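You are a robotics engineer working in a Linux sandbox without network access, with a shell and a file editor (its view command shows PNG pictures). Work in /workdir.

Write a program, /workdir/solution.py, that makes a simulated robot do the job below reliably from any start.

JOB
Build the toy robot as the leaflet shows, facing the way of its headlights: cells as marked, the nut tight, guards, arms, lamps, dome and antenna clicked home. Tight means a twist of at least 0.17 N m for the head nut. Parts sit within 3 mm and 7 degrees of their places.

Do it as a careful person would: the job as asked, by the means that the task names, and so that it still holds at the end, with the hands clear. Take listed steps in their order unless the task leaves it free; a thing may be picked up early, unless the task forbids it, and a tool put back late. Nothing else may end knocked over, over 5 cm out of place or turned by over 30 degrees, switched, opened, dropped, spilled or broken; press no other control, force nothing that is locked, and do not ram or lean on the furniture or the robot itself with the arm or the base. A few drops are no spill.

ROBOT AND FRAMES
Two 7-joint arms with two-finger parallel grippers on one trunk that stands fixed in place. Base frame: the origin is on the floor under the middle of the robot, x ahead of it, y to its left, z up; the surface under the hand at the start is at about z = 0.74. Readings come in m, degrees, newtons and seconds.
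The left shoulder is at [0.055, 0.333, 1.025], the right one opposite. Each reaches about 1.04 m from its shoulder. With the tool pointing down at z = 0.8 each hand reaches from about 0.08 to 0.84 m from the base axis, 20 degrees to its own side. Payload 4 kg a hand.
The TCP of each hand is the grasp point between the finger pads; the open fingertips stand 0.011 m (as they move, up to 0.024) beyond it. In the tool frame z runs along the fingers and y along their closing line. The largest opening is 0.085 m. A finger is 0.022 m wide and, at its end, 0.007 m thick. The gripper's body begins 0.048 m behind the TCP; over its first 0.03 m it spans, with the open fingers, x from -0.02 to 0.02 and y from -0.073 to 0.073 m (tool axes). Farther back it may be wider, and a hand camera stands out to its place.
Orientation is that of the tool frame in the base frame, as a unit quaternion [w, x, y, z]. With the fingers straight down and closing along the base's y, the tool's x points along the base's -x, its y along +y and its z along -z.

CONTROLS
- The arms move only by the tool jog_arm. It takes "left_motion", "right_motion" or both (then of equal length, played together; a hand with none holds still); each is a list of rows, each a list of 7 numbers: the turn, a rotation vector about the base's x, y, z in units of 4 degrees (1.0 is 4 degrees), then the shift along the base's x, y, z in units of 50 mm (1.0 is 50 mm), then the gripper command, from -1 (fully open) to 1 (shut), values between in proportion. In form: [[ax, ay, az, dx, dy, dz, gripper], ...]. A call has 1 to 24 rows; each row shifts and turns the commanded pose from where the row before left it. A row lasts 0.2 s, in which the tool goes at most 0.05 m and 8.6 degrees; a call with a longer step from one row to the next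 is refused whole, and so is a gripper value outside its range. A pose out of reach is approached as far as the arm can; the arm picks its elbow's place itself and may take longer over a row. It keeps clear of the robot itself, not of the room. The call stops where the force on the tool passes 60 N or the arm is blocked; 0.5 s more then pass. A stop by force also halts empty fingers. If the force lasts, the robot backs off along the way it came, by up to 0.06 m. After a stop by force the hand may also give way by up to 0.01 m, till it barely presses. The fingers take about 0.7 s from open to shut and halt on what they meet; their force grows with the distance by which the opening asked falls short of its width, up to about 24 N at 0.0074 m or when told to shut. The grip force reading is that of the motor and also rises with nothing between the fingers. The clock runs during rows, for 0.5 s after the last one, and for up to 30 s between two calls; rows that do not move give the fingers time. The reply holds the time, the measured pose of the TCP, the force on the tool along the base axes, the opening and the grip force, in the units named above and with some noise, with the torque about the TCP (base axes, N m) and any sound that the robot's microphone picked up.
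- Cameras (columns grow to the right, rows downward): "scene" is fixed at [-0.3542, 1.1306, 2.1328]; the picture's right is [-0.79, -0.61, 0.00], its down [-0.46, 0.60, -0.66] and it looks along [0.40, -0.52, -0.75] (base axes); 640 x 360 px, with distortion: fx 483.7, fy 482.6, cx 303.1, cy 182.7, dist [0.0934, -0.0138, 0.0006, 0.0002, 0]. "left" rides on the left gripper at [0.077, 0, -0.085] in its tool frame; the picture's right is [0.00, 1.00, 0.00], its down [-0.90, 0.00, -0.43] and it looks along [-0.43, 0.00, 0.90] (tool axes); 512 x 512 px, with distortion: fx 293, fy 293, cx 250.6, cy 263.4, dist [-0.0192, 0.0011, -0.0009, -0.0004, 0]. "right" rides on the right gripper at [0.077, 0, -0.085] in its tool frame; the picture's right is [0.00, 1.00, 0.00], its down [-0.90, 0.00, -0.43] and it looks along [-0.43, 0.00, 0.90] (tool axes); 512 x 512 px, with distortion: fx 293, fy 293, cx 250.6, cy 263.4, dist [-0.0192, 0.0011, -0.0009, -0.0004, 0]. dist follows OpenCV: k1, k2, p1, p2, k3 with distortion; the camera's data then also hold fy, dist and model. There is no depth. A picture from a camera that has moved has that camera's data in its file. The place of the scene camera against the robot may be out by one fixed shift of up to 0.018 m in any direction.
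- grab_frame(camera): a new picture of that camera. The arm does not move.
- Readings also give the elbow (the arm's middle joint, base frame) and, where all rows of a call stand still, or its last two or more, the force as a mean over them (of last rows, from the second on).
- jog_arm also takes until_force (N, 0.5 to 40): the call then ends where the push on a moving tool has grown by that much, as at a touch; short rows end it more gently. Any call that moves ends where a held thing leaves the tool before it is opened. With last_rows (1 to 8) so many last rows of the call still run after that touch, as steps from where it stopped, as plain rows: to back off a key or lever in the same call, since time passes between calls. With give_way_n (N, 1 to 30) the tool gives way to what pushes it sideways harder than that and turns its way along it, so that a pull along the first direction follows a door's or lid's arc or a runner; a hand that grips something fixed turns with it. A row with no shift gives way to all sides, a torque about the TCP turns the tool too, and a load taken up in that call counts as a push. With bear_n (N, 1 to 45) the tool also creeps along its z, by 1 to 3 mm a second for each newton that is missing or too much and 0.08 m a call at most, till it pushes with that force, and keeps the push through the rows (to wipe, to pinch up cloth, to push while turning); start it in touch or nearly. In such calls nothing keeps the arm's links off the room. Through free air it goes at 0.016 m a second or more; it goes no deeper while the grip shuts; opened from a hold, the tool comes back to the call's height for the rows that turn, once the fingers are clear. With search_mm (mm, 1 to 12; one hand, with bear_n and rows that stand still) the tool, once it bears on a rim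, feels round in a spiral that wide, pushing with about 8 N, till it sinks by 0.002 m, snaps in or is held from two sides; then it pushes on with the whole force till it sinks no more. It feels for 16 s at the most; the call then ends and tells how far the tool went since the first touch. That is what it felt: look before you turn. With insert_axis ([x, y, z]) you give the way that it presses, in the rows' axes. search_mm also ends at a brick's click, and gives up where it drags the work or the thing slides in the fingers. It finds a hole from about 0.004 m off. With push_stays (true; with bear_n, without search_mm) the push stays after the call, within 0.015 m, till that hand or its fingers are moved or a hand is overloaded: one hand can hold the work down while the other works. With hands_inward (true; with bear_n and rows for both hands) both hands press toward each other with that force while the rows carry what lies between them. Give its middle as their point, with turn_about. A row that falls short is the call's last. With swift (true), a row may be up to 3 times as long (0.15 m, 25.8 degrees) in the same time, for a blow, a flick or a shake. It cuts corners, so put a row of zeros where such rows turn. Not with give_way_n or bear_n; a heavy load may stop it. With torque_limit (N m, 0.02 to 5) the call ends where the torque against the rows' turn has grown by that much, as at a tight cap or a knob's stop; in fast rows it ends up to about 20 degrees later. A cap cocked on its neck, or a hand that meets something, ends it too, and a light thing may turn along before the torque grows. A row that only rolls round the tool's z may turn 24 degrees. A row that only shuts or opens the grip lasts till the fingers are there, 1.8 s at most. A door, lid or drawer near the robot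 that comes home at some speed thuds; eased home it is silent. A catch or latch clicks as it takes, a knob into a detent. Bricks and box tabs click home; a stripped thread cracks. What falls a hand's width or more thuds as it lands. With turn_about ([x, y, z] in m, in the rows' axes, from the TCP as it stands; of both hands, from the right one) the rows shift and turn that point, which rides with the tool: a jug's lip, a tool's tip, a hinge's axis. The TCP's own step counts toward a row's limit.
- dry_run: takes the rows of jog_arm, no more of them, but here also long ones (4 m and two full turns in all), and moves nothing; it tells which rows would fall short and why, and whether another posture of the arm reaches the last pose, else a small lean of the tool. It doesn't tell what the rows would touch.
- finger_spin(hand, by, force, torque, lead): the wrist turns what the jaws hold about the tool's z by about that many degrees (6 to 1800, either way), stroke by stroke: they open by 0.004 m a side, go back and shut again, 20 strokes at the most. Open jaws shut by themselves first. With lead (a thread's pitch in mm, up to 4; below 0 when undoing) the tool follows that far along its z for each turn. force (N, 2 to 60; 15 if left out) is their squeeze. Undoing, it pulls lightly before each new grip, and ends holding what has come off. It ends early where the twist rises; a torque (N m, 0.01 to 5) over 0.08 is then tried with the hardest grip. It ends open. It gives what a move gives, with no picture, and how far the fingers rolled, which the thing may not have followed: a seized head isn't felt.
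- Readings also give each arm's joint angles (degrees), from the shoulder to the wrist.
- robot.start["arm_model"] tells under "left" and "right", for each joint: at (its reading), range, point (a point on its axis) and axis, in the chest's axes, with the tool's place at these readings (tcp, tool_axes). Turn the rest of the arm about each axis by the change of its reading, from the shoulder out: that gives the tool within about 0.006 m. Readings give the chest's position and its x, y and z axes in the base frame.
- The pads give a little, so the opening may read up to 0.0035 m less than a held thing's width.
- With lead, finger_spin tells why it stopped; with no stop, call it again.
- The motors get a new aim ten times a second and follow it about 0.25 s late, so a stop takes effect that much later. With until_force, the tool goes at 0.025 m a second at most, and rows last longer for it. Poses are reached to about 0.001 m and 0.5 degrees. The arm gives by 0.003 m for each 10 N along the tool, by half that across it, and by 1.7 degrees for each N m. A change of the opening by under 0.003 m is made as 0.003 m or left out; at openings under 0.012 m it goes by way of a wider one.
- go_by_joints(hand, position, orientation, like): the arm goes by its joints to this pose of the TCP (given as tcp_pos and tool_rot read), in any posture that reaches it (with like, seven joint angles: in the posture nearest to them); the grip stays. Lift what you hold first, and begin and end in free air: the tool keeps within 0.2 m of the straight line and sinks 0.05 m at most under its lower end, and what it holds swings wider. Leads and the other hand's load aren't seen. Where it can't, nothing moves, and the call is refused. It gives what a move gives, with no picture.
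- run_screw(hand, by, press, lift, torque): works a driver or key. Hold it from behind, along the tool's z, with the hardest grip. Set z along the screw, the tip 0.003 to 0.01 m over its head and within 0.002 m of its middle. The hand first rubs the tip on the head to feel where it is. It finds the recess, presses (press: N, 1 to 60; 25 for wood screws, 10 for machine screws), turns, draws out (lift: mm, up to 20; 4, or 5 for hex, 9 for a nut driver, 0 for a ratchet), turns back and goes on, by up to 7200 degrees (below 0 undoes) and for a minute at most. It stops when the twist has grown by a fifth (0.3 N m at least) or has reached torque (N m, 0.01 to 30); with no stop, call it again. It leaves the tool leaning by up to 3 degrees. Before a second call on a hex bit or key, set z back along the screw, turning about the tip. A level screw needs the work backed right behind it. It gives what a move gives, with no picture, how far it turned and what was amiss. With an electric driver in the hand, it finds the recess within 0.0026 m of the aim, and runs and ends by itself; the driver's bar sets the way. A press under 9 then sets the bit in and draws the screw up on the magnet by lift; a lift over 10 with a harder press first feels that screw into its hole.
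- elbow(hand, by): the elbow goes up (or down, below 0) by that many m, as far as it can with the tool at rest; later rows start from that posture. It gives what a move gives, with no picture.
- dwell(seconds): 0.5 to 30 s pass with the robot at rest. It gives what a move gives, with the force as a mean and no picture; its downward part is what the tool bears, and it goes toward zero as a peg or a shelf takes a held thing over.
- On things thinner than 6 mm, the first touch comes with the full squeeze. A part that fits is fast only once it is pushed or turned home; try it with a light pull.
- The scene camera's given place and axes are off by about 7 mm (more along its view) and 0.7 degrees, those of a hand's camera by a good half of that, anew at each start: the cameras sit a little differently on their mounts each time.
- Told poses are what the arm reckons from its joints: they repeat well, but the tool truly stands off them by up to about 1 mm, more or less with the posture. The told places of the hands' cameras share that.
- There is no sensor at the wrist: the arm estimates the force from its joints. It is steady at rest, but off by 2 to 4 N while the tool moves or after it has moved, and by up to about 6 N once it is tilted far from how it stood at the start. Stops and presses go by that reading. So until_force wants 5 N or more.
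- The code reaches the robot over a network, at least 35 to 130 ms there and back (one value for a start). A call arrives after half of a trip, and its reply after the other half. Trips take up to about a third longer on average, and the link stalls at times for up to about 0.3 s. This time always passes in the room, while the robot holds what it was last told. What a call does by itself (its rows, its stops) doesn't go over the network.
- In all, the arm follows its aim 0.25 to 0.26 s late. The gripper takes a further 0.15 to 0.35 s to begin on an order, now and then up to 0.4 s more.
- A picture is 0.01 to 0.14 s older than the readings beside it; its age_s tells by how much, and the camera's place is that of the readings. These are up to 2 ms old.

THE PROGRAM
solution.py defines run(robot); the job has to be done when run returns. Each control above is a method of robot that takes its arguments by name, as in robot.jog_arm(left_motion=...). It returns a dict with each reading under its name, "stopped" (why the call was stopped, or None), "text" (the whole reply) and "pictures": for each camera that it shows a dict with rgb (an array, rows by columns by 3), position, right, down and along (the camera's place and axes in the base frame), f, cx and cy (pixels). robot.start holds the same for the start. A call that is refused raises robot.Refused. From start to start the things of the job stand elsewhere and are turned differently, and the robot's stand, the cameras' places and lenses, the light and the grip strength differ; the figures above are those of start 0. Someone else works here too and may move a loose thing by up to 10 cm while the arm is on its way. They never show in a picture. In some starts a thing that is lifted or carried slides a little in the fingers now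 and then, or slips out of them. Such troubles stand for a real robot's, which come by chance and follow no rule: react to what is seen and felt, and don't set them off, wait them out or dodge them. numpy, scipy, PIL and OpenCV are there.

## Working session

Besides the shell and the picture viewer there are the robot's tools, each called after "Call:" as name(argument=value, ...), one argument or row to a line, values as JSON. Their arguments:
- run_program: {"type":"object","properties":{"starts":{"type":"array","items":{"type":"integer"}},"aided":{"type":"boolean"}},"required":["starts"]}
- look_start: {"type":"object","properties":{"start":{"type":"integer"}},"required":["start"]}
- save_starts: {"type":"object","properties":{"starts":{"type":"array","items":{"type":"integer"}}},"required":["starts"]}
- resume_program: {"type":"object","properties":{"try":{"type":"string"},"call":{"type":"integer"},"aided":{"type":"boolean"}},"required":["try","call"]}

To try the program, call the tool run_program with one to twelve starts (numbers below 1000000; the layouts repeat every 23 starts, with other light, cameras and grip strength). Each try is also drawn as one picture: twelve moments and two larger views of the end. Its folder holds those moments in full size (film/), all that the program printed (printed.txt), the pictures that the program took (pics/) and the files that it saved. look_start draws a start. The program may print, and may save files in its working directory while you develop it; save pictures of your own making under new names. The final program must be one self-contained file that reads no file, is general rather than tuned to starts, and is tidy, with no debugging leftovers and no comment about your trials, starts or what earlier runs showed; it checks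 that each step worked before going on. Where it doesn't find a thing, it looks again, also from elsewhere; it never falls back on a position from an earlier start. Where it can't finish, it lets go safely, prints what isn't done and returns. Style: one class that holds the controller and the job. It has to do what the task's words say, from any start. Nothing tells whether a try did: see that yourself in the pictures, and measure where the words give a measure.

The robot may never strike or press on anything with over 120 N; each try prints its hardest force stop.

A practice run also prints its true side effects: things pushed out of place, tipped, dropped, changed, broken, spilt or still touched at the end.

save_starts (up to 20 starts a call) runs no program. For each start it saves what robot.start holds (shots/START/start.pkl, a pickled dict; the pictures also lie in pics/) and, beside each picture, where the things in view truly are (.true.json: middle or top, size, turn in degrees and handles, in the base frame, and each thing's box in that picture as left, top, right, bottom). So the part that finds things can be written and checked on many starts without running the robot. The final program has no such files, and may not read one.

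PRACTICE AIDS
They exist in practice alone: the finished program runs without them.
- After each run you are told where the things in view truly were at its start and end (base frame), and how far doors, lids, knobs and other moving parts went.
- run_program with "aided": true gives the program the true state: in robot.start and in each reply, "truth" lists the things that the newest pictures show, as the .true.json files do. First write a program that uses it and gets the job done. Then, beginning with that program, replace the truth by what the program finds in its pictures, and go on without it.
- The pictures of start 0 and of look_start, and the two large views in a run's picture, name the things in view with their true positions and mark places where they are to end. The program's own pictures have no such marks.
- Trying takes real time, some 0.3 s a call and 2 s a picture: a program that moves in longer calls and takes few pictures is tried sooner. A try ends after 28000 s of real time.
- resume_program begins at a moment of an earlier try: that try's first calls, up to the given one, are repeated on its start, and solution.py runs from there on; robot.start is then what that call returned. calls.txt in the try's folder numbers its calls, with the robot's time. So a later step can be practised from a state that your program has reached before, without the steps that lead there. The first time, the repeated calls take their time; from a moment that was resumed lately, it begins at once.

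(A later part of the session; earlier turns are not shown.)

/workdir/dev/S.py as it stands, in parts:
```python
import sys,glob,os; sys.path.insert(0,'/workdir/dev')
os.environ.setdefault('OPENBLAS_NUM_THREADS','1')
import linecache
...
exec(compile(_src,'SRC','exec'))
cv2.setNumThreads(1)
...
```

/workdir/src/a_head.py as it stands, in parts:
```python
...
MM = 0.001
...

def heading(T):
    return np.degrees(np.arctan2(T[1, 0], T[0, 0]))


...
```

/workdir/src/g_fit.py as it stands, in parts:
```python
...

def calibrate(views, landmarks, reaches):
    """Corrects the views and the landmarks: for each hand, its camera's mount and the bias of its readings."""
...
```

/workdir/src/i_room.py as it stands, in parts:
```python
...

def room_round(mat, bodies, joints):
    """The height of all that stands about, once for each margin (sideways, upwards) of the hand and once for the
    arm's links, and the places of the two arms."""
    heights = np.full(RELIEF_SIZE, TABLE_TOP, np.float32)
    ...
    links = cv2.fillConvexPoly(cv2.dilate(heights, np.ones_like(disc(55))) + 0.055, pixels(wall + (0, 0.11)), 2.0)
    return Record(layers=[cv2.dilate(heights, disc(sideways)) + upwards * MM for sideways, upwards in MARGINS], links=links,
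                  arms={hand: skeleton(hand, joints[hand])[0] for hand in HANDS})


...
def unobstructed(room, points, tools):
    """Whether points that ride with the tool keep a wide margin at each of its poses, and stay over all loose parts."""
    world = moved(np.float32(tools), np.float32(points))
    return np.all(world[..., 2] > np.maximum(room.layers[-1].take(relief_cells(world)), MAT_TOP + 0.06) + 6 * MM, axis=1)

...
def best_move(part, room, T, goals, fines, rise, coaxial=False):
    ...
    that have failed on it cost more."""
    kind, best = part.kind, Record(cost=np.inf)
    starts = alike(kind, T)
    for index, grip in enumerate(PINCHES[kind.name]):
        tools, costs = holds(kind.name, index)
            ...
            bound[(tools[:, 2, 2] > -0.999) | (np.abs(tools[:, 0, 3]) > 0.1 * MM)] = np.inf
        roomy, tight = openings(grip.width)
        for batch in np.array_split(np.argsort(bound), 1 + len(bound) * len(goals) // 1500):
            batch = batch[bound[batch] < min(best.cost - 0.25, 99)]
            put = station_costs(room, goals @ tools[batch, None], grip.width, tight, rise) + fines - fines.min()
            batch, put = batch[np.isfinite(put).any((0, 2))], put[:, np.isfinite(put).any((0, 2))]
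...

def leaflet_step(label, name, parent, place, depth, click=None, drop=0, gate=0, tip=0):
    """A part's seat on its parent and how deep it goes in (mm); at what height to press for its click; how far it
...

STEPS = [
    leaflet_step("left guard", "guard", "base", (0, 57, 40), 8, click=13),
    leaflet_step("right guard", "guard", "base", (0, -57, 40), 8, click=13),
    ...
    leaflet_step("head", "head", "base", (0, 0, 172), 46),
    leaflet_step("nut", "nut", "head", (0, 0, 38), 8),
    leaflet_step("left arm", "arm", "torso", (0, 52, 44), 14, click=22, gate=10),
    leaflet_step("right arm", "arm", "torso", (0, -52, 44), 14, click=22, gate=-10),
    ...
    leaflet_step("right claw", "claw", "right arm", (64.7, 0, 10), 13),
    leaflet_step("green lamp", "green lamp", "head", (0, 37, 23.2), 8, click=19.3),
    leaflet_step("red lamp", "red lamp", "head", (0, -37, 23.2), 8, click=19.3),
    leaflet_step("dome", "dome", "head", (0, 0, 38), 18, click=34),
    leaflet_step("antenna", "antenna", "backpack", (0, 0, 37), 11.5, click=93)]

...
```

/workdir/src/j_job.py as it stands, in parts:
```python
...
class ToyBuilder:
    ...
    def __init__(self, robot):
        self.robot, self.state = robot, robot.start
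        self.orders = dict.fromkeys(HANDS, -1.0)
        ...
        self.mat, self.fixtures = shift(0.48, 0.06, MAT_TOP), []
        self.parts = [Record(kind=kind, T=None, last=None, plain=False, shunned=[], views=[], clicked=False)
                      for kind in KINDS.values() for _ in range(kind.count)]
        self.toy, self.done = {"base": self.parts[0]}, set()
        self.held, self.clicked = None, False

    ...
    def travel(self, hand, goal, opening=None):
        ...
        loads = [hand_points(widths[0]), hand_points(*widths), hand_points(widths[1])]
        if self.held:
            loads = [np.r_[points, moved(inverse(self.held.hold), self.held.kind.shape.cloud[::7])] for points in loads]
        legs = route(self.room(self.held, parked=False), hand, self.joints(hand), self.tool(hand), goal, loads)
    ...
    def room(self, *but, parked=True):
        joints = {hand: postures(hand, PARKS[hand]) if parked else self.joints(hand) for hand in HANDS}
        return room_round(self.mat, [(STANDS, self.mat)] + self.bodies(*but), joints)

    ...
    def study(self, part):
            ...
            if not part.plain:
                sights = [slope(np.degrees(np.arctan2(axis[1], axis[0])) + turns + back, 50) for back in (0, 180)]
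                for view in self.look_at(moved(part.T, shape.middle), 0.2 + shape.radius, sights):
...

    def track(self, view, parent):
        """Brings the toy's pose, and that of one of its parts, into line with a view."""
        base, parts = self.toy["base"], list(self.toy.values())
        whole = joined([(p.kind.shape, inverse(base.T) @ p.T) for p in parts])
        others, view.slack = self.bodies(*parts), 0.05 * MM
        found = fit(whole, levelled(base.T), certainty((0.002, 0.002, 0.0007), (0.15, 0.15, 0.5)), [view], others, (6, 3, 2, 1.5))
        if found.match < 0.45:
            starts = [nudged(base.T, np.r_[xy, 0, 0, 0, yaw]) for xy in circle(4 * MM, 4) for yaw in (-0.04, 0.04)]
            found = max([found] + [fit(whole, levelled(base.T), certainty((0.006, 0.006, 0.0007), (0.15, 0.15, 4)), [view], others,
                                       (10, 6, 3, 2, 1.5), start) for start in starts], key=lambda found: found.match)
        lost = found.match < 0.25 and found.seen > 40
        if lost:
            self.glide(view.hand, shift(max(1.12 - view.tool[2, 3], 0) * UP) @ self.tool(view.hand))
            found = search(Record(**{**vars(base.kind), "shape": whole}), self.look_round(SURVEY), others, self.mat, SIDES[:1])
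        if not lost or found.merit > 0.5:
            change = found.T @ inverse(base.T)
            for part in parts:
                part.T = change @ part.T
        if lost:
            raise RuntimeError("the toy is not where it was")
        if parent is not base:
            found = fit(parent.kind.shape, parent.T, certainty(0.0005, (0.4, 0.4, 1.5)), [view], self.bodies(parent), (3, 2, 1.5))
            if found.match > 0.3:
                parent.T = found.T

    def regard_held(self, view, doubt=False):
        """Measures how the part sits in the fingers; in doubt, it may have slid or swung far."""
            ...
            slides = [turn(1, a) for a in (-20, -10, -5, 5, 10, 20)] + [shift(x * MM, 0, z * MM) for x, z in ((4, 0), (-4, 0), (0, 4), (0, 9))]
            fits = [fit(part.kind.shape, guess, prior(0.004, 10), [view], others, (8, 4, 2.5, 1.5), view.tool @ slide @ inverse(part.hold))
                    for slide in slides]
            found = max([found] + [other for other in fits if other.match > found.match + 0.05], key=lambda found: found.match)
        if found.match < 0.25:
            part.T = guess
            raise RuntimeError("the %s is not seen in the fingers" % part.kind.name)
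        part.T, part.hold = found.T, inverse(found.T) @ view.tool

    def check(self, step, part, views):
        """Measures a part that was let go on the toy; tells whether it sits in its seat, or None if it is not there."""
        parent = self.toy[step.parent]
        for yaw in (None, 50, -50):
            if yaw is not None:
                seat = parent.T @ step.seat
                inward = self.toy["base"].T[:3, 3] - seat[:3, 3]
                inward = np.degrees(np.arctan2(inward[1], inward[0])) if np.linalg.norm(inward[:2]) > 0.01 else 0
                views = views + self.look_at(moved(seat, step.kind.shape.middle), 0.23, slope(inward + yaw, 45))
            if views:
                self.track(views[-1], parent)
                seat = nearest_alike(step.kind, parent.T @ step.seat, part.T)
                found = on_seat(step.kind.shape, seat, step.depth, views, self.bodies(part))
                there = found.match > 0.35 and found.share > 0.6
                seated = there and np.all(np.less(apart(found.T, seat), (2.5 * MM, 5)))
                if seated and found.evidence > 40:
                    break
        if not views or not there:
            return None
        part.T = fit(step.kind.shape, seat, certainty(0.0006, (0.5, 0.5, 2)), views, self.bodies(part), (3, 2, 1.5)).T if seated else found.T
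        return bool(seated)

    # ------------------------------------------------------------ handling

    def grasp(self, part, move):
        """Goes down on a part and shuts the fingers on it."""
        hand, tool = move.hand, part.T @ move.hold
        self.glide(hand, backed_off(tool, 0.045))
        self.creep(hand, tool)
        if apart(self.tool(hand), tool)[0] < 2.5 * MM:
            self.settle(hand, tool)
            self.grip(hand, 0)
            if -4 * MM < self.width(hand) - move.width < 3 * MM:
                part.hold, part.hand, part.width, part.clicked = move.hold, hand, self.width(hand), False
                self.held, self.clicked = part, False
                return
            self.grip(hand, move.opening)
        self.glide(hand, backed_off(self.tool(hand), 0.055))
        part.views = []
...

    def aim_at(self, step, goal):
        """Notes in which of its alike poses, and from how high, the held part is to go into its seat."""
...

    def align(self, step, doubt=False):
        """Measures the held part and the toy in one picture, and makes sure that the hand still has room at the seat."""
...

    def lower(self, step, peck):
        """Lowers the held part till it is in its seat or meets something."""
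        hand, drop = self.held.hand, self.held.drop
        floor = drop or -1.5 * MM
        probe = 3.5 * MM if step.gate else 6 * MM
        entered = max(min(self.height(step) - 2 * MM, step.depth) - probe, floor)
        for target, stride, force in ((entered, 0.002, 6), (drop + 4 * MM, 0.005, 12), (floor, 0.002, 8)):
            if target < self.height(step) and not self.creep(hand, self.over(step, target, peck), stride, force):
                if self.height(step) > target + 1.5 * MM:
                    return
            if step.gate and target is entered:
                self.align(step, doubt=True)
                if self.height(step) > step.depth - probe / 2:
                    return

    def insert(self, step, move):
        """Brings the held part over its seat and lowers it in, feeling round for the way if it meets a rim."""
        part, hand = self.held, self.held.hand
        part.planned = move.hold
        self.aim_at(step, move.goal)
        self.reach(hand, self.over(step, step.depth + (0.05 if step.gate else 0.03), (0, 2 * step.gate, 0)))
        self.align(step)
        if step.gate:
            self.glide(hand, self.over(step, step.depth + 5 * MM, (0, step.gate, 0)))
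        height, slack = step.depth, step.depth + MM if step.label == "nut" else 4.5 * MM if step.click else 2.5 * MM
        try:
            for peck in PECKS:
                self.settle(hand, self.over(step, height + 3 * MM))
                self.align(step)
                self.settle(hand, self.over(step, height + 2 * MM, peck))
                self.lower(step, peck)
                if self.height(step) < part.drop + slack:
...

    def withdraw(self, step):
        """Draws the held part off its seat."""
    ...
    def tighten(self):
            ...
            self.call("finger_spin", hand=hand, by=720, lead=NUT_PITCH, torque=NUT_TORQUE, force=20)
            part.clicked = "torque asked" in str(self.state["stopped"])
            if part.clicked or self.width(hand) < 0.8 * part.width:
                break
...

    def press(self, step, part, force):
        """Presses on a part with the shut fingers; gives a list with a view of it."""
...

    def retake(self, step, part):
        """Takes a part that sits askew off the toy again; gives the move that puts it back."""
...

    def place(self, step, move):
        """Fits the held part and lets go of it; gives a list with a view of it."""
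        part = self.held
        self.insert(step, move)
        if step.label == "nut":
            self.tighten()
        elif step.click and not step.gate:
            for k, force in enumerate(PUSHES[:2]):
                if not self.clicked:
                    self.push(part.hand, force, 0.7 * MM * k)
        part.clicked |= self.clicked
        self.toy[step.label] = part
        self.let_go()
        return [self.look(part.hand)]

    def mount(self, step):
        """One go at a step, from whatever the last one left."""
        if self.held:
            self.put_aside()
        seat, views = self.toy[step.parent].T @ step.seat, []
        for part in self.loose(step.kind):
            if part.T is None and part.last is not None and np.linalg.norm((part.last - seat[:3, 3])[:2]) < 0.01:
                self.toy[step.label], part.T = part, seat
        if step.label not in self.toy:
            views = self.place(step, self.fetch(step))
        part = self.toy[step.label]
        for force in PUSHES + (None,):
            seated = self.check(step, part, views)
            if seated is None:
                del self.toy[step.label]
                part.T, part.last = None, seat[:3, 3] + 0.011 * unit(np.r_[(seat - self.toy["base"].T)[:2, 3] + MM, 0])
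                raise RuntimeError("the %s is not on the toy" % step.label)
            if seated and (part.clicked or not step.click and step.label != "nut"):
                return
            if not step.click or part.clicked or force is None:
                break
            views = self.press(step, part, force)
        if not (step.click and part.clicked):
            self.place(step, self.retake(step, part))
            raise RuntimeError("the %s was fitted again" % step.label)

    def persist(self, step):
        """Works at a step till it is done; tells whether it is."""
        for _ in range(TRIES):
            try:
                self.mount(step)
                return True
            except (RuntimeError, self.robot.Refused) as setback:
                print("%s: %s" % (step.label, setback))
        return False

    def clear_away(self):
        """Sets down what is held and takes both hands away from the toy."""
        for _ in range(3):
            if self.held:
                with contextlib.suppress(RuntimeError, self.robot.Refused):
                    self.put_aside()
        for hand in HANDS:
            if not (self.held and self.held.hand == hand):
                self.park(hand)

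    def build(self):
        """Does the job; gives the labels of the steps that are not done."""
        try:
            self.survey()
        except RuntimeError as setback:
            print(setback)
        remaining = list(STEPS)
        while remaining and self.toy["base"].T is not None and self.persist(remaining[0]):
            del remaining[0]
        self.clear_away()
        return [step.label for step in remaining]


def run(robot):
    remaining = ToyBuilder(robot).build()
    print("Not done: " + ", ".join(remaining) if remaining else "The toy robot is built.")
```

```bash
cd /workdir; python - <<'E'
p='/workdir/src/j_job.py'; s=open(p).read()
def rep(a,b,n=1):
    global s
    assert s.count(a)>=1,a
    s=s.replace(a,b)
def between(a,b,new):
    global s
    i=s.index(a); j=s.index(b,i); s=s[:i]+new+s[j:]
rep("views=[], clicked=False)","views=[], fast=False)")
rep('''self.toy, self.done = {"base": self.parts[0]}, set()
        self.held, self.clicked = None, False''','''self.toy, self.held, self.clicked = {"base": self.parts[0]}, None, False''')
rep("        if self.held:\n            loads =","        if self.held and self.held.hand == hand:\n            loads =")
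rep('''        return room_round(self.mat, [(STANDS, self.mat)] + self.bodies(*but), joints)''',
'''        floor = MAT_TOP + (0.27 if self.toy["base"].T is None else 0.06)
        return room_round(self.mat, [(STANDS, self.mat)] + self.bodies(*but), joints, floor)''')
between("    def track(","    def regard_held(",'''    def track(self, view, parent):
        """Brings the toy's pose, and that of one of its parts, into line with a view."""
        base, parts = self.toy["base"], list(self.toy.values())
        before, others, view.slack = base.T, self.bodies(*parts), 0.05 * MM
        whole = joined([(p.kind.shape, inverse(before) @ p.T) for p in parts])
        found = fit(whole, levelled(before), certainty((0.002, 0.002, 0.0007), (0.15, 0.15, 0.5)), [view], others, (6, 3, 2, 1.5))
        if found.match < 0.45:
            loose = certainty((0.006, 0.006, 0.0007), (0.15, 0.15, 4))
            found = clearly_best(found, [fit(whole, levelled(before), loose, [view], others, (10, 6, 3, 2, 1.5),
                                             nudged(before, np.r_[xy, 0, 0, 0, yaw])) for xy in circle(4 * MM, 4) for yaw in (-0.04, 0.04)], 0.15)
        lost = found.match < 0.25 and found.seen > 40
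        if lost:
            self.glide(view.hand, shift(max(1.12 - view.tool[2, 3], 0) * UP) @ self.tool(view.hand))
            found = search(Record(**{**vars(base.kind), "shape": whole}), self.look_round(SURVEY), others, self.mat, SIDES[:1])
        if not lost or found.merit > 0.5:
            for part in parts:
                part.T = found.T @ inverse(before) @ part.T
        if lost:
            raise RuntimeError("the toy is not where it was")
        if parent is not base:
            found = fit(parent.kind.shape, parent.T, certainty(0.0005, (0.4, 0.4, 1.5)), [view], self.bodies(parent), (3, 2, 1.5))
            if found.match > 0.3:
                parent.T = found.T

''')
rep('''            fits = [fit(part.kind.shape, guess, prior(0.004, 10), [view], others, (8, 4, 2.5, 1.5), view.tool @ slide @ inverse(part.hold))
                    for slide in slides]
            found = max([found] + [other for other in fits if other.match > found.match + 0.05], key=lambda found: found.match)
        if found.match < 0.25:
            part.T = guess
            raise RuntimeError("the %s is not seen in the fingers" % part.kind.name)
        part.T, part.hold = found.T, inverse(found.T) @ view.tool
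''','''            found = clearly_best(found, [fit(part.kind.shape, guess, prior(0.004, 10), [view], others, (8, 4, 2.5, 1.5),
                                             view.tool @ slide @ inverse(part.hold)) for slide in slides], 0.06)
        part.T = found.T if found.match > 0.25 else guess
        part.hold = inverse(part.T) @ view.tool
        if found.match <= 0.25 and found.seen > 30:
            raise RuntimeError("the %s is not seen in the fingers" % part.kind.name)
''')
rep("part.hold, part.hand, part.width, part.clicked =","part.hold, part.hand, part.width, part.fast =")
between("    def lower(","    def withdraw(",'''    def lower(self, step, peck):
        """Lowers the held part till it is in its seat or meets something. An arm swings in the fingers instead of
        pushing back, so its entry is seen, not felt."""
        hand, drop = self.held.hand, self.held.drop
        floor, probe = drop or -1.5 * MM, (3.5 if step.gate else 6) * MM
        entered = max(min(self.height(step) - 2 * MM, step.depth) - probe, floor)
        for stage, (target, stride, force) in enumerate(((entered, 0.002, 6), (drop + 4 * MM, 0.005, 12), (floor, 0.002, 8))):
            if target < self.height(step) - 0.3 * MM:
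                self.creep(hand, self.over(step, target, peck), stride, force)
            if step.gate and stage == 0:
                self.align(step, doubt=True)
            if self.height(step) > target + 1.8 * MM:
                return

    def insert(self, step):
        """Lowers the held part into its seat, feeling round for the way if it meets a rim."""
        hand, height = self.held.hand, step.depth
        self.align(step)
        if step.gate:
            self.glide(hand, self.over(step, height + 5 * MM, (0, step.gate, 0)))
        for peck in PECKS:
            self.settle(hand, self.over(step, height + 3 * MM))
            self.align(step)
            self.settle(hand, self.over(step, height + 2 * MM, peck))
            self.lower(step, peck)
            if self.height(step) < self.held.drop + step.proud:
                return
            height = self.height(step) if self.height(step) < step.depth - 8 * MM else step.depth
        raise RuntimeError("the %s did not go in" % step.label)

''')
rep('''            part.clicked = "torque asked" in str(self.state["stopped"])
            if part.clicked or''','''            part.fast = "torque asked" in str(self.state["stopped"])
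            if part.fast or''')
between("    def press(","    def retake(",'''    def press(self, step, part):
        """Presses on a part with the shut fingers till it clicks; gives a list with a view of it."""
        parent, seen = self.toy[step.parent], part.T
        part.T = nearest_alike(step.kind, parent.T @ step.seat, seen)
        plan, part.T = best_press(self.room(), moved(part.T, step.click * UP)), seen
        if np.isinf(plan.cost):
            return []
        hand, on_parent, self.clicked = plan.hand, inverse(parent.T) @ plan.tool, False
        self.reach(hand, shift(0.04 * UP) @ plan.tool, 0.0)
        self.track(self.look(hand), parent)
        tool = parent.T @ on_parent
        self.settle(hand, shift(0.02 * UP) @ tool)
        self.creep(hand, shift(-2 * MM * UP) @ tool, 0.003)
        for force in PUSHES:
            if not self.clicked and self.tool(hand)[2, 3] > tool[2, 3] - 4 * MM:
                self.push(hand, force, 0.7 * MM)
        part.fast = self.clicked
        self.glide(hand, shift(0.04 * UP) @ tool)
        return [self.look(hand)]

''')
rep("        self.aim_at(step, move.goal)\n        self.withdraw(step)","        self.aim_at(step, move)\n        self.withdraw(step)")
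between("    def aim_at(","    def align(",'''    def aim_at(self, step, move):
        """Notes in which of its alike poses, and from how high, the held part is to go into its seat."""
        part, parent = self.held, self.toy[step.parent].T
        part.seat, part.planned = nearest_alike(step.kind, step.seat, inverse(parent) @ move.goal), move.hold
        part.drop = step.drops[np.argmin(np.abs(step.drops - (move.goal - parent @ step.seat)[2, 3]))]

''')
between("    def place(","    def persist(",'''    def place(self, step, move):
        """Fits the held part and lets go of it; gives a list with a view of it."""
        part, hand = self.held, self.held.hand
        self.aim_at(step, move)
        part.shunned = [*part.shunned, (hand, move.goal @ move.hold)]
        self.reach(hand, self.over(step, step.depth + (0.05 if step.gate else 0.03), (0, 2 * step.gate, 0)))
        try:
            self.insert(step)
            for k, force in enumerate(PUSHES[:2] if step.click and not step.gate else ()):
                if not self.clicked:
                    self.push(hand, force, 0.7 * MM * k)
        except RuntimeError:
            if self.held:
                self.withdraw(step)
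            else:
                self.toy[step.label], part.T, part.fast = part, self.toy[step.parent].T @ part.seat, self.clicked
            raise
        part.fast = self.clicked
        if step.label == "nut":
            self.tighten()
        self.toy[step.label] = part
        self.let_go()
        return [self.look(hand)]

    def mount(self, step):
        """One go at a step, from whatever the last one left; tells whether its part is now seen to be home."""
        if self.held:
            self.put_aside()
        views = [] if step.label in self.toy else self.place(step, self.fetch(step))
        part = self.toy[step.label]
        seated = self.check(step, part, views)
        for _ in range(2):
            if step.click and not part.fast:
                seated = self.check(step, part, self.press(step, part))
        if part.fast if step.click else seated and (part.fast or step.label != "nut"):
            return True
        self.place(step, self.retake(step, part))
        return False

''')
between("    def check(","    # ------------------------------------------------------------ handling",'''    def check(self, step, part, views):
        """Measures a part that was let go on the toy, with more looks if need be; tells whether it sits in its seat."""
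        parent, there, seated = self.toy[step.parent], False, False
        for yaw in (None, 50, -50):
            if yaw is not None:
                middle = moved(parent.T @ step.seat, step.kind.shape.middle)
                inward = (self.toy["base"].T[:3, 3] - middle)[:2]
                views = views + self.look_at(middle, 0.23, slope(yaw + bearing(inward) * (np.linalg.norm(inward) > 0.01), 45))
            if views:
                self.track(views[-1], parent)
                seat = nearest_alike(step.kind, parent.T @ step.seat, part.T)
                found = on_seat(step.kind.shape, seat, step.depth, views, self.bodies(part))
                there = found.match > 0.35 and found.share > 0.6
                seated = there and np.all(np.less(apart(found.T, seat), (2.5 * MM, 5)))
                if there and found.evidence > 40 and (seated or step.click and not part.fast and found.match > 0.6):
                    break
        if not there:
            del self.toy[step.label]
            part.T, part.last = None, (parent.T @ step.seat)[:3, 3]
            raise RuntimeError("the %s is not on the toy" % step.label)
        part.T = fit(step.kind.shape, seat, certainty(0.0006, (0.5, 0.5, 2)), views, self.bodies(part), (3, 2, 1.5)).T if seated else found.T
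        return seated

    def review(self):
        """Looks the toy over; gives the steps whose parts don't show on it."""
        views, doubtful = [], []
        for yaw in (70, -70):
            for view in self.look_at(moved(self.toy["base"].T, (0, 0, 0.16)), 0.27, slope(yaw, 50)):
                self.track(view, self.toy["base"])
                views.append(view)
        for step in STEPS:
            part = self.toy[step.label]
            pro, contra = contrast(views, part.kind.shape, part.T, [], self.bodies(part))
            if contra > max(pro, 40):
                doubtful.append(step)
        return doubtful

''')
rep("slope(np.degrees(np.arctan2(axis[1], axis[0])) + turns + back, 50)","slope(bearing(axis) + turns + back, 50)")
between("    def persist(","def run(",'''    def persist(self, step):
        """Works at a step till it is done; tells whether it is."""
        for _ in range(TRIES):
            try:
                if self.mount(step):
                    return True
            except self.setbacks as setback:
                print("%s: %s" % (step.label, setback))
        return False

    def clear_away(self):
        """Sets down what is held and takes both hands away from the toy."""
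        for _ in range(2):
            if self.held:
                with contextlib.suppress(*self.setbacks):
                    self.put_aside()
        if self.held:
            with contextlib.suppress(*self.setbacks):
                self.creep(self.held.hand, shift(-0.35 * UP) @ self.tool(self.held.hand))
                self.let_go()
        for hand in HANDS * 2:
            self.park(hand)

    def build(self):
        """Does the job; gives the labels of the steps that are not done."""
        remaining = list(STEPS)
        try:
            self.survey()
            for again in (True, False):
                while remaining and self.persist(remaining[0]):
                    del remaining[0]
                if remaining:
                    break
                remaining = self.review() if again else []
        except self.setbacks as setback:
            print(setback)
        self.clear_away()
        return [step.label for step in remaining]


''')
rep("self.robot, self.state = robot, robot.start","self.robot, self.state, self.setbacks = robot, robot.start, (RuntimeError, robot.Refused)")
open(p,'w').write(s)

p='/workdir/src/a_head.py'; s=open(p).read()
rep('''def heading(T):
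    return np.degrees(np.arctan2(T[1, 0], T[0, 0]))
''','''def bearing(direction):
    return np.degrees(np.arctan2(direction[1], direction[0]))


def heading(T):
    return bearing(T[:, 0])
''')
open(p,'w').write(s)
p='/workdir/src/g_fit.py'; s=open(p).read()
rep('''def calibrate(''','''def clearly_best(first, others, margin):
    """The first fit, unless another matches better by a margin."""
    return max([first] + [other for other in others if other.match > first.match + margin], key=lambda found: found.match)


def calibrate(''')
open(p,'w').write(s)
p='/workdir/src/i_room.py'; s=open(p).read()
rep("def room_round(mat, bodies, joints):","def room_round(mat, bodies, joints, floor):")
rep('''    arm's links, and the places of the two arms."""''','''    arm's links; the places of the two arms; and the floor under which a hand doesn't travel."""''')
rep("links=links,\n                  arms=","links=links,\n                  floor=floor, arms=")
rep("take(relief_cells(world)), MAT_TOP + 0.06) + 6 * MM","take(relief_cells(world)), room.floor) + 6 * MM")
rep("and stay over all loose parts.","and stay over the floor.")
between("            put = station_costs(room, goals @","            total =",'''            put = costs_at(goals @ tools[batch, None], grip.width, rise) + fines - fines.min()
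            batch, put = batch[np.isfinite(put).any((0, 2))], put[:, np.isfinite(put).any((0, 2))]
            get = costs_at(starts @ tools[batch, None], grip.width, 0.06)
''')
rep('''    kind, best = part.kind, Record(cost=np.inf)
    starts = alike(kind, T)
''','''    def costs_at(tools, width, rise):
        costs = station_costs(room, tools, width, openings(width)[1], rise)
        for hand, failed in part.shunned:
            costs[HANDS.index(hand)] += np.exp(-np.sum((tools[..., :3, :3] - failed[:3, :3]) ** 2, axis=(2, 3)) / 0.3)
        return costs

    kind, starts, best = part.kind, alike(part.kind, T), Record(cost=np.inf)
''')
rep("        roomy, tight = openings(grip.width)\n        for batch","        for batch")
between("def leaflet_step(","STEPS = [",'''def leaflet_step(label, name, parent, place, depth, proud=2.5, click=None, drop=0, gate=0, tip=0):
    """A part's seat on its parent, how deep it goes in and how proud of the seat it may stop (mm); at what height to
    press for its click; how far it may fall into the seat; from how far aside it must come."""
    return Record(label=label, kind=KINDS[name], parent=parent, seat=shift(np.multiply(place, MM)) @ turn(1, tip), depth=depth * MM,
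                  proud=proud * MM, click=click and click * MM, drops=np.unique(np.linspace(0, drop, 4)) * MM, gate=gate * MM)


''')
rep("40), 8, click=13","40), 8, 4, click=13"); rep("(0, 0, 38), 8),","(0, 0, 38), 8, 9),"); rep("14, click=22","14, 8, click=22")
rep("8, click=19.3","8, 4.5, click=19.3"); rep("18, click=34","18, 5, click=34"); rep("11.5, click=93","11.5, 5, click=93")
open(p,'w').write(s)
E
cd dev; cat > p1.py <<'E'
from V import *
def desc(m):
    a,b=m.start@m.hold,m.goal@m.hold
    return '%.1f%s %d/%d w%d'%(m.cost,m.hand[0],angle(a[:3,2],-UP),angle(b[:3,2],-UP)*-np.sign(b[2,0]+1e-9),m.width*1000)
PJ={h:postures(h,PARKS[h]) for h in HANDS}
def routes(room,part,m,st,J):
    out=''
    get=backed_off(m.start@m.hold,.055); put=shift(0,0,st.depth+.03)@m.goal@m.hold
    L=[hand_points(.085),hand_points(.085,m.opening),hand_points(m.opening)]
    H=np.r_[hand_points(m.width),moved(inverse(m.hold),part.kind.shape.cloud[::7])]
    t=time.time(); n=[]
    for a,b,l,r in ((PARKS[m.hand],get,L,room[0]),(shift(0,0,.025)@m.start@m.hold,put,[H]*3,room[1]),(backed_off(m.goal@m.hold,.045),PARKS[m.hand],L[::-1],room[2])):
        legs=route(r,m.hand,postures(m.hand,a)[0],a,b,l); n.append(legs and '%d.%d'%(len(legs)-2,sum(map(len,legs))))
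    return n,time.time()-t
def plan_all(s,verbose=True):
    mat,lf,out,cams=pickle.load(open(f'det{s}.pkl','rb')); mat=mat.T
    loose=[f for f in out if f.name!='base']; toy={'base':('base',out[0].T)}; res=[]; t00=time.time()
    for st in STEPS:
        t=time.time(); f=[f for f in loose if f.name==st.kind.name][0]; loose=[g for g in loose if g is not f]
        B=[(LEAFLET,lf.T),(STANDS,mat)]+[(SHAPES[g.name],g.T) for g in loose]+[(SHAPES[n],T) for n,T in toy.values()]
        R=lambda extra:room_round(mat,B+extra,PJ,MAT_TOP+.06)
        room=R([]); goals,fines=seats(st,toy[st.parent][1]); part=Record(kind=st.kind,T=f.T,shunned=[])
        direct=lambda T:best_move(part,room,T,goals,fines,st.depth+.03,st.label=='nut')
        m=direct(f.T); r=st.label+' '
        toy[st.label]=(f.name,toy[st.parent][1]@st.seat)
        if st.gate:
            p=best_press(R([(st.kind.shape,toy[st.label][1])]),moved(toy[st.label][1],st.click*UP))
            if verbose or p.cost>2.5: res.append('press %.1f%s %d'%(p.cost,p.hand[0],angle(p.tool[:3,2],-UP)))
        if m.cost<6.5:
            n,tr=routes([R([(st.kind.shape,f.T)]),room,R([(st.kind.shape,toy[st.label][1])])],part,m,st,PJ)
            if verbose or m.cost>4.5 or st.gate or None in n or tr>3: res.append(r+desc(m)+(' x%.0f'%(m.hold[0,3]*1000) if st.gate else '')+(' %s %.1fs'%(n,tr) if verbose or None in n or tr>3 else ''))
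            continue
        v=best_stopover(part,room,free_spot(R([(st.kind.shape,f.T)])),m.cost,lambda T:direct(T).cost)
        res.append(r.upper()+'(%d) direct %.1f via %s %.0fs'%(angle(f.T[:3,2],UP),m.cost,desc(v)+' up%d'%angle(v.goal[:3,2],UP) if np.isfinite(v.cost) else 'NONE',time.time()-t))
    print(s,'%.0fs'%(time.time()-t00),out[0].T[:2,3].round(2),round(heading(out[0].T)),', '.join(res),flush=True)
if __name__=='__main__':
    for s in map(int,sys.argv[1:]): plan_all(s,s==0)
E
./py - <<'E'
from S import *
for h in HANDS: print(postures(h,PARKS[h]).round(0), skeleton(h,postures(h,PARKS[h]))[0,2])
print({n:[len(holds(n,i)[0]) for i in range(len(p))] for n,p in PINCHES.items()})
E
(./py p1.py 0 2 3 6 7 9 > p1a.txt 2>&1 &  ./py p1.py 10 11 12 14 16 20 > p1b.txt 2>&1; wait); cat p1a.txt p1b.txt
```

```text
[[-35.  14.   0.  82.   0.  84.   5.]] [0.1377 0.3996 1.4328]
[[ 4. 10. -0. 88. -0. 83. -4.]] [ 0.1302 -0.3364  1.44  ]
{'guard': [8856, 8208], 'cell': [788, 6592], 'cover': [16542, 1514], 'waist ring': [3624, 1094], 'torso': [6206, 15434], 'backpack': [14756, 18272], 'panel': [13876, 14776], 'neck ring': [2260, 1162], 'head': [18562, 9768], 'nut': [2484, 330], 'arm': [1439, 897, 1056, 1151, 1068, 1092, 1140, 1047], 'claw': [4052, 4504, 18272], 'antenna': [2575], 'dome': [4056], 'green lamp': [2260, 152], 'red lamp': [2260, 152]}
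0 41s [0.46 0.12] -93 left guard 2.3r 9/8 w23 ['1.28', '2.36', '2.32'] 0.6s, right guard 1.9r 8/8 w23 ['1.14', '2.38', '2.28'] 0.6s, right cell 2.7r 0/45 w50 ['2.28', '2.46', '3.37'] 1.0s, left cell 2.0l 6/30 w50 ['1.13', '1.30', '1.20'] 0.7s, cover 2.7l 26/26 w66 ['1.15', '1.29', '1.23'] 0.4s, waist ring 2.3l 35/44 w45 ['1.26', '1.43', '1.18'] 0.5s, torso 1.7l 9/8 w46 ['1.20', '1.25', '1.23'] 0.6s, backpack 1.3l 0/0 w36 ['2.29', '2.39', '1.17'] 0.9s, panel 3.0r 0/0 w52 ['1.30', '1.30', '1.17'] 0.7s, neck ring 1.4r 0/0 w33 ['2.34', '2.30', '1.20'] 0.5s, head 0.2l 0/0 w46 ['1.13', '1.21', '1.18'] 0.5s, nut 1.7r 0/0 w24 ['2.31', '1.26', '1.18'] 0.5s, press infl 0, LEFT ARM (14) direct inf via 3.1r 18/18 w16 up0 3s, press infl 0, RIGHT ARM (8) direct inf via 2.7l 1/8 w16 up0 1s, left claw 2.4l 8/-9 w18 ['2.30', '1.30', '1.25'] 0.6s, right claw 2.4r 13/-9 w18 ['1.16', '1.19', '1.16'] 0.4s, green lamp 2.2r 2/0 w14 ['2.32', '3.30', '1.27'] 0.7s, red lamp 2.6l 0/0 w14 ['1.19', '1.41', '1.32'] 0.5s, dome 0.9r 0/0 w41 ['2.30', '1.27', '1.17'] 0.5s, antenna 2.4l 27/-26 w13 ['2.39', '2.38', '1.26'] 0.8s
2 21s [0.63 0.19] 0 press infl 0, LEFT ARM (0) direct inf via 6.8l 0/0 w16 up0 1s, press infl 0, right arm 5.3r 18/22 w16 x41, RIGHT CLAW (18) direct inf via 4.6l 5/-17 w18 up0 1s, RED LAMP (89) direct 7.2 via 6.9r 35/-53 w14 up0 2s
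3 32s [0.63 0.06] 2 press infl 0, LEFT ARM (0) direct inf via 7.3r 9/-8 w16 up0 2s, press infl 0, RIGHT ARM (89) direct inf via 9.9r 1/0 w16 up90 12s
6 83s [0.42 0.14] 180 BACKPACK (91) direct inf via 7.3r 19/-53 w36 up17 65s, press infl 0, left arm 1.7l 17/-18 w16 x47, press infl 0, right arm 2.1l 18/-18 w16 x47, green lamp 4.6r 8/-81 w14
7 53s [0.58 0.02] -14 LEFT GUARD (0) direct inf via NONE 24s, BACKPACK (90) direct inf via 4.5r 36/-54 w29 up0 9s, press infl 0, LEFT ARM (0) direct inf via 7.2r 0/0 w16 up0 1s, press infl 0, RIGHT ARM (4) direct inf via 5.9l 4/0 w16 up0 1s, green lamp 5.3l 62/26 w14
9 18s [0.52 0.16] -19 press infl 0, left arm 3.7l 17/17 w16 x47, press infl 0, right arm 2.2r 9/-8 w16 x44
10 47s [0.46 0.03] -162 NUT (89) direct inf via 6.6l 46/-44 w24 up0 2s, press infl 0, left arm 1.7r 18/-18 w16 x47, press infl 0, right arm 4.3r 24/18 w16 x48, GREEN LAMP (89) direct inf via 7.5l 0/-72 w14 up17 6s
11 23s [0.53 0.13] 4 NUT (87) direct inf via 5.8l 36/-53 w24 up0 2s, press infl 0, LEFT ARM (4) direct inf via 3.5l 5/8 w16 up0 1s, press infl 0, right arm 2.6l 18/-17 w16 x47, left claw 6.2l 9/17 w32, GREEN LAMP (89) direct inf via 8.3l 44/45 w14 up0 2s, RED LAMP (89) direct inf via 7.3l 26/-62 w14 up0 2s
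12 20s [0.42 0.02] -179 press infl 0, left arm 1.9r 18/-18 w16 x47, press infl 0, RIGHT ARM (4) direct inf via 2.2r 4/0 w16 up0 1s, RED LAMP (89) direct inf via 7.9l 26/-62 w14 up0 2s
14 29s [0.46 0.19] -95 right cell 6.0l 30/45 w50, NUT (88) direct inf via 5.8r 25/-62 w24 up0 2s, press infl 0, left arm 1.7r 17/-17 w16 x47, press infl 0, RIGHT ARM (92) direct inf via 6.8l 29/50 w16 up17 8s, GREEN LAMP (88) direct inf via 6.9l 34/-53 w14 up0 1s, RED LAMP (84) direct inf via 7.1r 30/-53 w14 up0 2s
16 52s [0.45 0.14] 75 LEFT GUARD (30) direct inf via NONE 23s, NUT (88) direct inf via 5.3l 34/-53 w24 up0 2s, press infl 0, LEFT ARM (84) direct 7.1 via 7.6r 39/45 w16 up0 2s, press infl 0, RIGHT ARM (0) direct inf via 2.2r 0/0 w16 up0 1s, GREEN LAMP (89) direct inf via 7.9r 26/-63 w14 up0 2s, RED LAMP (89) direct inf via 10.4l 9/8 w14 up90 9s
20 32s [0.67 0.06] -155 right guard 5.5l 27/27 w23, NUT (0) direct inf via NONE 0s, press infl 0, LEFT ARM (8) direct inf via 3.5r 18/27 w16 up0 1s, press infl 0, right arm 3.3r 22/-18 w16 x48, GREEN LAMP (89) direct inf via 5.4r 9/-8 w14 up90 8s, RED LAMP (89) direct inf via 6.1r 8/-62 w14 up17 6s, ANTENNA (0) direct inf via NONE 1s
```

```bash
cd /workdir; ls; ls -la src dev; wc -l src/*
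```

```text
dev
old
pics
runs
shots
solution.py
src
start0
view
dev:
total 113460
drwxr-xr-x  3 agent agent     4096 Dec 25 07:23 .
drwxr-xr-x 10 agent agent     4096 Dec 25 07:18 ..
-rw-r--r--  1 agent agent     2873 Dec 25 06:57 P_antenna.pkl
-rw-r--r--  1 agent agent     2893 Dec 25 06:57 P_arm.pkl
-rw-r--r--  1 agent agent     2863 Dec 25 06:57 P_backpack.pkl
-rw-r--r--  1 agent agent     3023 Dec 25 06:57 P_base.pkl
-rw-r--r--  1 agent agent     2813 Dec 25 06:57 P_cell.pkl
-rw-r--r--  1 agent agent     2843 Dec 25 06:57 P_claw.pkl
-rw-r--r--  1 agent agent     2833 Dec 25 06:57 P_cover.pkl
-rw-r--r--  1 agent agent     2813 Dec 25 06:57 P_dome.pkl
-rw-r--r--  1 agent agent     2813 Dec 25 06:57 P_green lamp.pkl
-rw-r--r--  1 agent agent     2813 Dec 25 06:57 P_guard.pkl
-rw-r--r--  1 agent agent     2983 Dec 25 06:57 P_head.pkl
-rw-r--r--  1 agent agent     2803 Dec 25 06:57 P_neck ring.pkl
-rw-r--r--  1 agent agent     2823 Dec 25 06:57 P_nut.pkl
-rw-r--r--  1 agent agent     2853 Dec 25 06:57 P_panel.pkl
-rw-r--r--  1 agent agent     3043 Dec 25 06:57 P_torso.pkl
-rw-r--r--  1 agent agent     2803 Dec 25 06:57 P_waist ring.pkl
-rw-r--r--  1 agent agent      383 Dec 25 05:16 S.py
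-rw-r--r--  1 agent agent     2332 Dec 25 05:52 V.py
-rw-r--r--  1 agent agent     2402 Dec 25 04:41 X.py
drwxr-xr-x  2 agent agent     4096 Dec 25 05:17 __pycache__
-rw-r--r--  1 agent agent     2496 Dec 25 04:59 ba.py
-rw-r--r--  1 agent agent      295 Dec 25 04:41 build.py
-rw-r--r--  1 agent agent     2229 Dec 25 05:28 c1.py
-rw-r--r--  1 agent agent 87558477 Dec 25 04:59 cal1.pkl
-rw-r--r--  1 agent agent     1343 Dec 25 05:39 cmp.py
-rw-r--r--  1 agent agent     2513 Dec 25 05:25 colour.tpl
-rw-r--r--  1 agent agent      400 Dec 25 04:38 crops.py
-rw-r--r--  1 agent agent     2103 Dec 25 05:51 d1.py
-rw-r--r--  1 agent agent      139 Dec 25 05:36 dall.sh
-rw-r--r--  1 agent agent     5978 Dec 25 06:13 dbg.py
-rw-r--r--  1 agent agent    16781 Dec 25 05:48 det0.pkl
-rw-r--r--  1 agent agent    16778 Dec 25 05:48 det10.pkl
-rw-r--r--  1 agent agent    16780 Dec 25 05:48 det11.pkl
-rw-r--r--  1 agent agent    16781 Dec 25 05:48 det12.pkl
-rw-r--r--  1 agent agent    16781 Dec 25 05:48 det14.pkl
-rw-r--r--  1 agent agent    16782 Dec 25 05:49 det16.pkl
-rw-r--r--  1 agent agent    16780 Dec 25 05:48 det2.pkl
-rw-r--r--  1 agent agent    16781 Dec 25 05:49 det20.pkl
-rw-r--r--  1 agent agent    16781 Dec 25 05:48 det3.pkl
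-rw-r--r--  1 agent agent    16781 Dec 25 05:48 det6.pkl
-rw-r--r--  1 agent agent    16779 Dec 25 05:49 det7.pkl
-rw-r--r--  1 agent agent    16779 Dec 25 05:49 det9.pkl
-rw-r--r--  1 agent agent     5970 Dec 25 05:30 dims.py
-rw-r--r--  1 agent agent     1497 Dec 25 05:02 dims0.py
-rw-r--r--  1 agent agent     7299 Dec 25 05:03 dims1.pkl
-rw-r--r--  1 agent agent     4795 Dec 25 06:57 dims2.py
-rw-r--r--  1 agent agent      979 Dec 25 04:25 geo.py
-rw-r--r--  1 agent agent     2306 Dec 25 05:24 gmm.py
-rw-r--r--  1 agent agent     1236 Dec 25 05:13 ikfit.py
-rw-r--r--  1 agent agent  5671774 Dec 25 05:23 lab.pkl
-rw-r--r--  1 agent agent     2708 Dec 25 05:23 lab.py
-rw-r--r--  1 agent agent 22432822 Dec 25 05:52 lab2.pkl
-rw-r--r--  1 agent agent     1924 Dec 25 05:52 lab2.py
-rw-r--r--  1 agent agent     1387 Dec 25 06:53 lg.py
-rw-r--r--  1 agent agent     1615 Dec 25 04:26 lib.py
-rw-r--r--  1 agent agent      643 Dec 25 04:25 montage.py
-rw-r--r--  1 agent agent      910 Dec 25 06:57 o1.txt
-rw-r--r--  1 agent agent     1770 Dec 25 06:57 o2.txt
-rw-r--r--  1 agent agent      951 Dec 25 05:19 orth2.py
-rw-r--r--  1 agent agent     1185 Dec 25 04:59 ortho.py
-rw-r--r--  1 agent agent     2709 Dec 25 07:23 p1.py
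-rw-r--r--  1 agent agent     2060 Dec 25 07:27 p1a.txt
-rw-r--r--  1 agent agent     1706 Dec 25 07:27 p1b.txt
-rw-r--r--  1 agent agent      852 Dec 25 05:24 plotc.py
-rwxr-xr-x  1 agent agent       82 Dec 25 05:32 py
-rw-r--r--  1 agent agent     1563 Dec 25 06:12 r1.py
-rw-r--r--  1 agent agent    10137 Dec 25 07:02 shapes.tpl
-rw-r--r--  1 agent agent      957 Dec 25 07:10 t1.py
-rw-r--r--  1 agent agent      427 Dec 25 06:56 t2.py
-rw-r--r--  1 agent agent      446 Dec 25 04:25 tab.py
-rw-r--r--  1 agent agent      547 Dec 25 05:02 tpl.py
-rw-r--r--  1 agent agent      244 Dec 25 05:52 tr.py
-rw-r--r--  1 agent agent     1316 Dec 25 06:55 vw.py

src:
total 140
drwxr-xr-x  2 agent agent  4096 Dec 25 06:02 .
drwxr-xr-x 10 agent agent  4096 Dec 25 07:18 ..
-rw-r--r--  1 agent agent  3320 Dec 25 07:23 a_head.py
-rw-r--r--  1 agent agent  4632 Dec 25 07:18 b_kin.py
-rw-r--r--  1 agent agent  6179 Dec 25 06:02 c_mesh.py
-rw-r--r--  1 agent agent  8640 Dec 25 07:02 d_shapes.py
-rw-r--r--  1 agent agent  6181 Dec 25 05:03 e_render.py
-rw-r--r--  1 agent agent  4365 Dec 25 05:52 f_colour.py
-rw-r--r--  1 agent agent  7780 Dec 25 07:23 g_fit.py
-rw-r--r--  1 agent agent 14607 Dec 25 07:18 h_find.py
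-rw-r--r--  1 agent agent 24131 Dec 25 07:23 i_room.py
-rw-r--r--  1 agent agent 33300 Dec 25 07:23 j_job.py
   116 src/a_head.py
    91 src/b_kin.py
   123 src/c_mesh.py
   177 src/d_shapes.py
   106 src/e_render.py
    81 src/f_colour.py
   133 src/g_fit.py
   278 src/h_find.py
   405 src/i_room.py
   638 src/j_job.py
  2148 total
```

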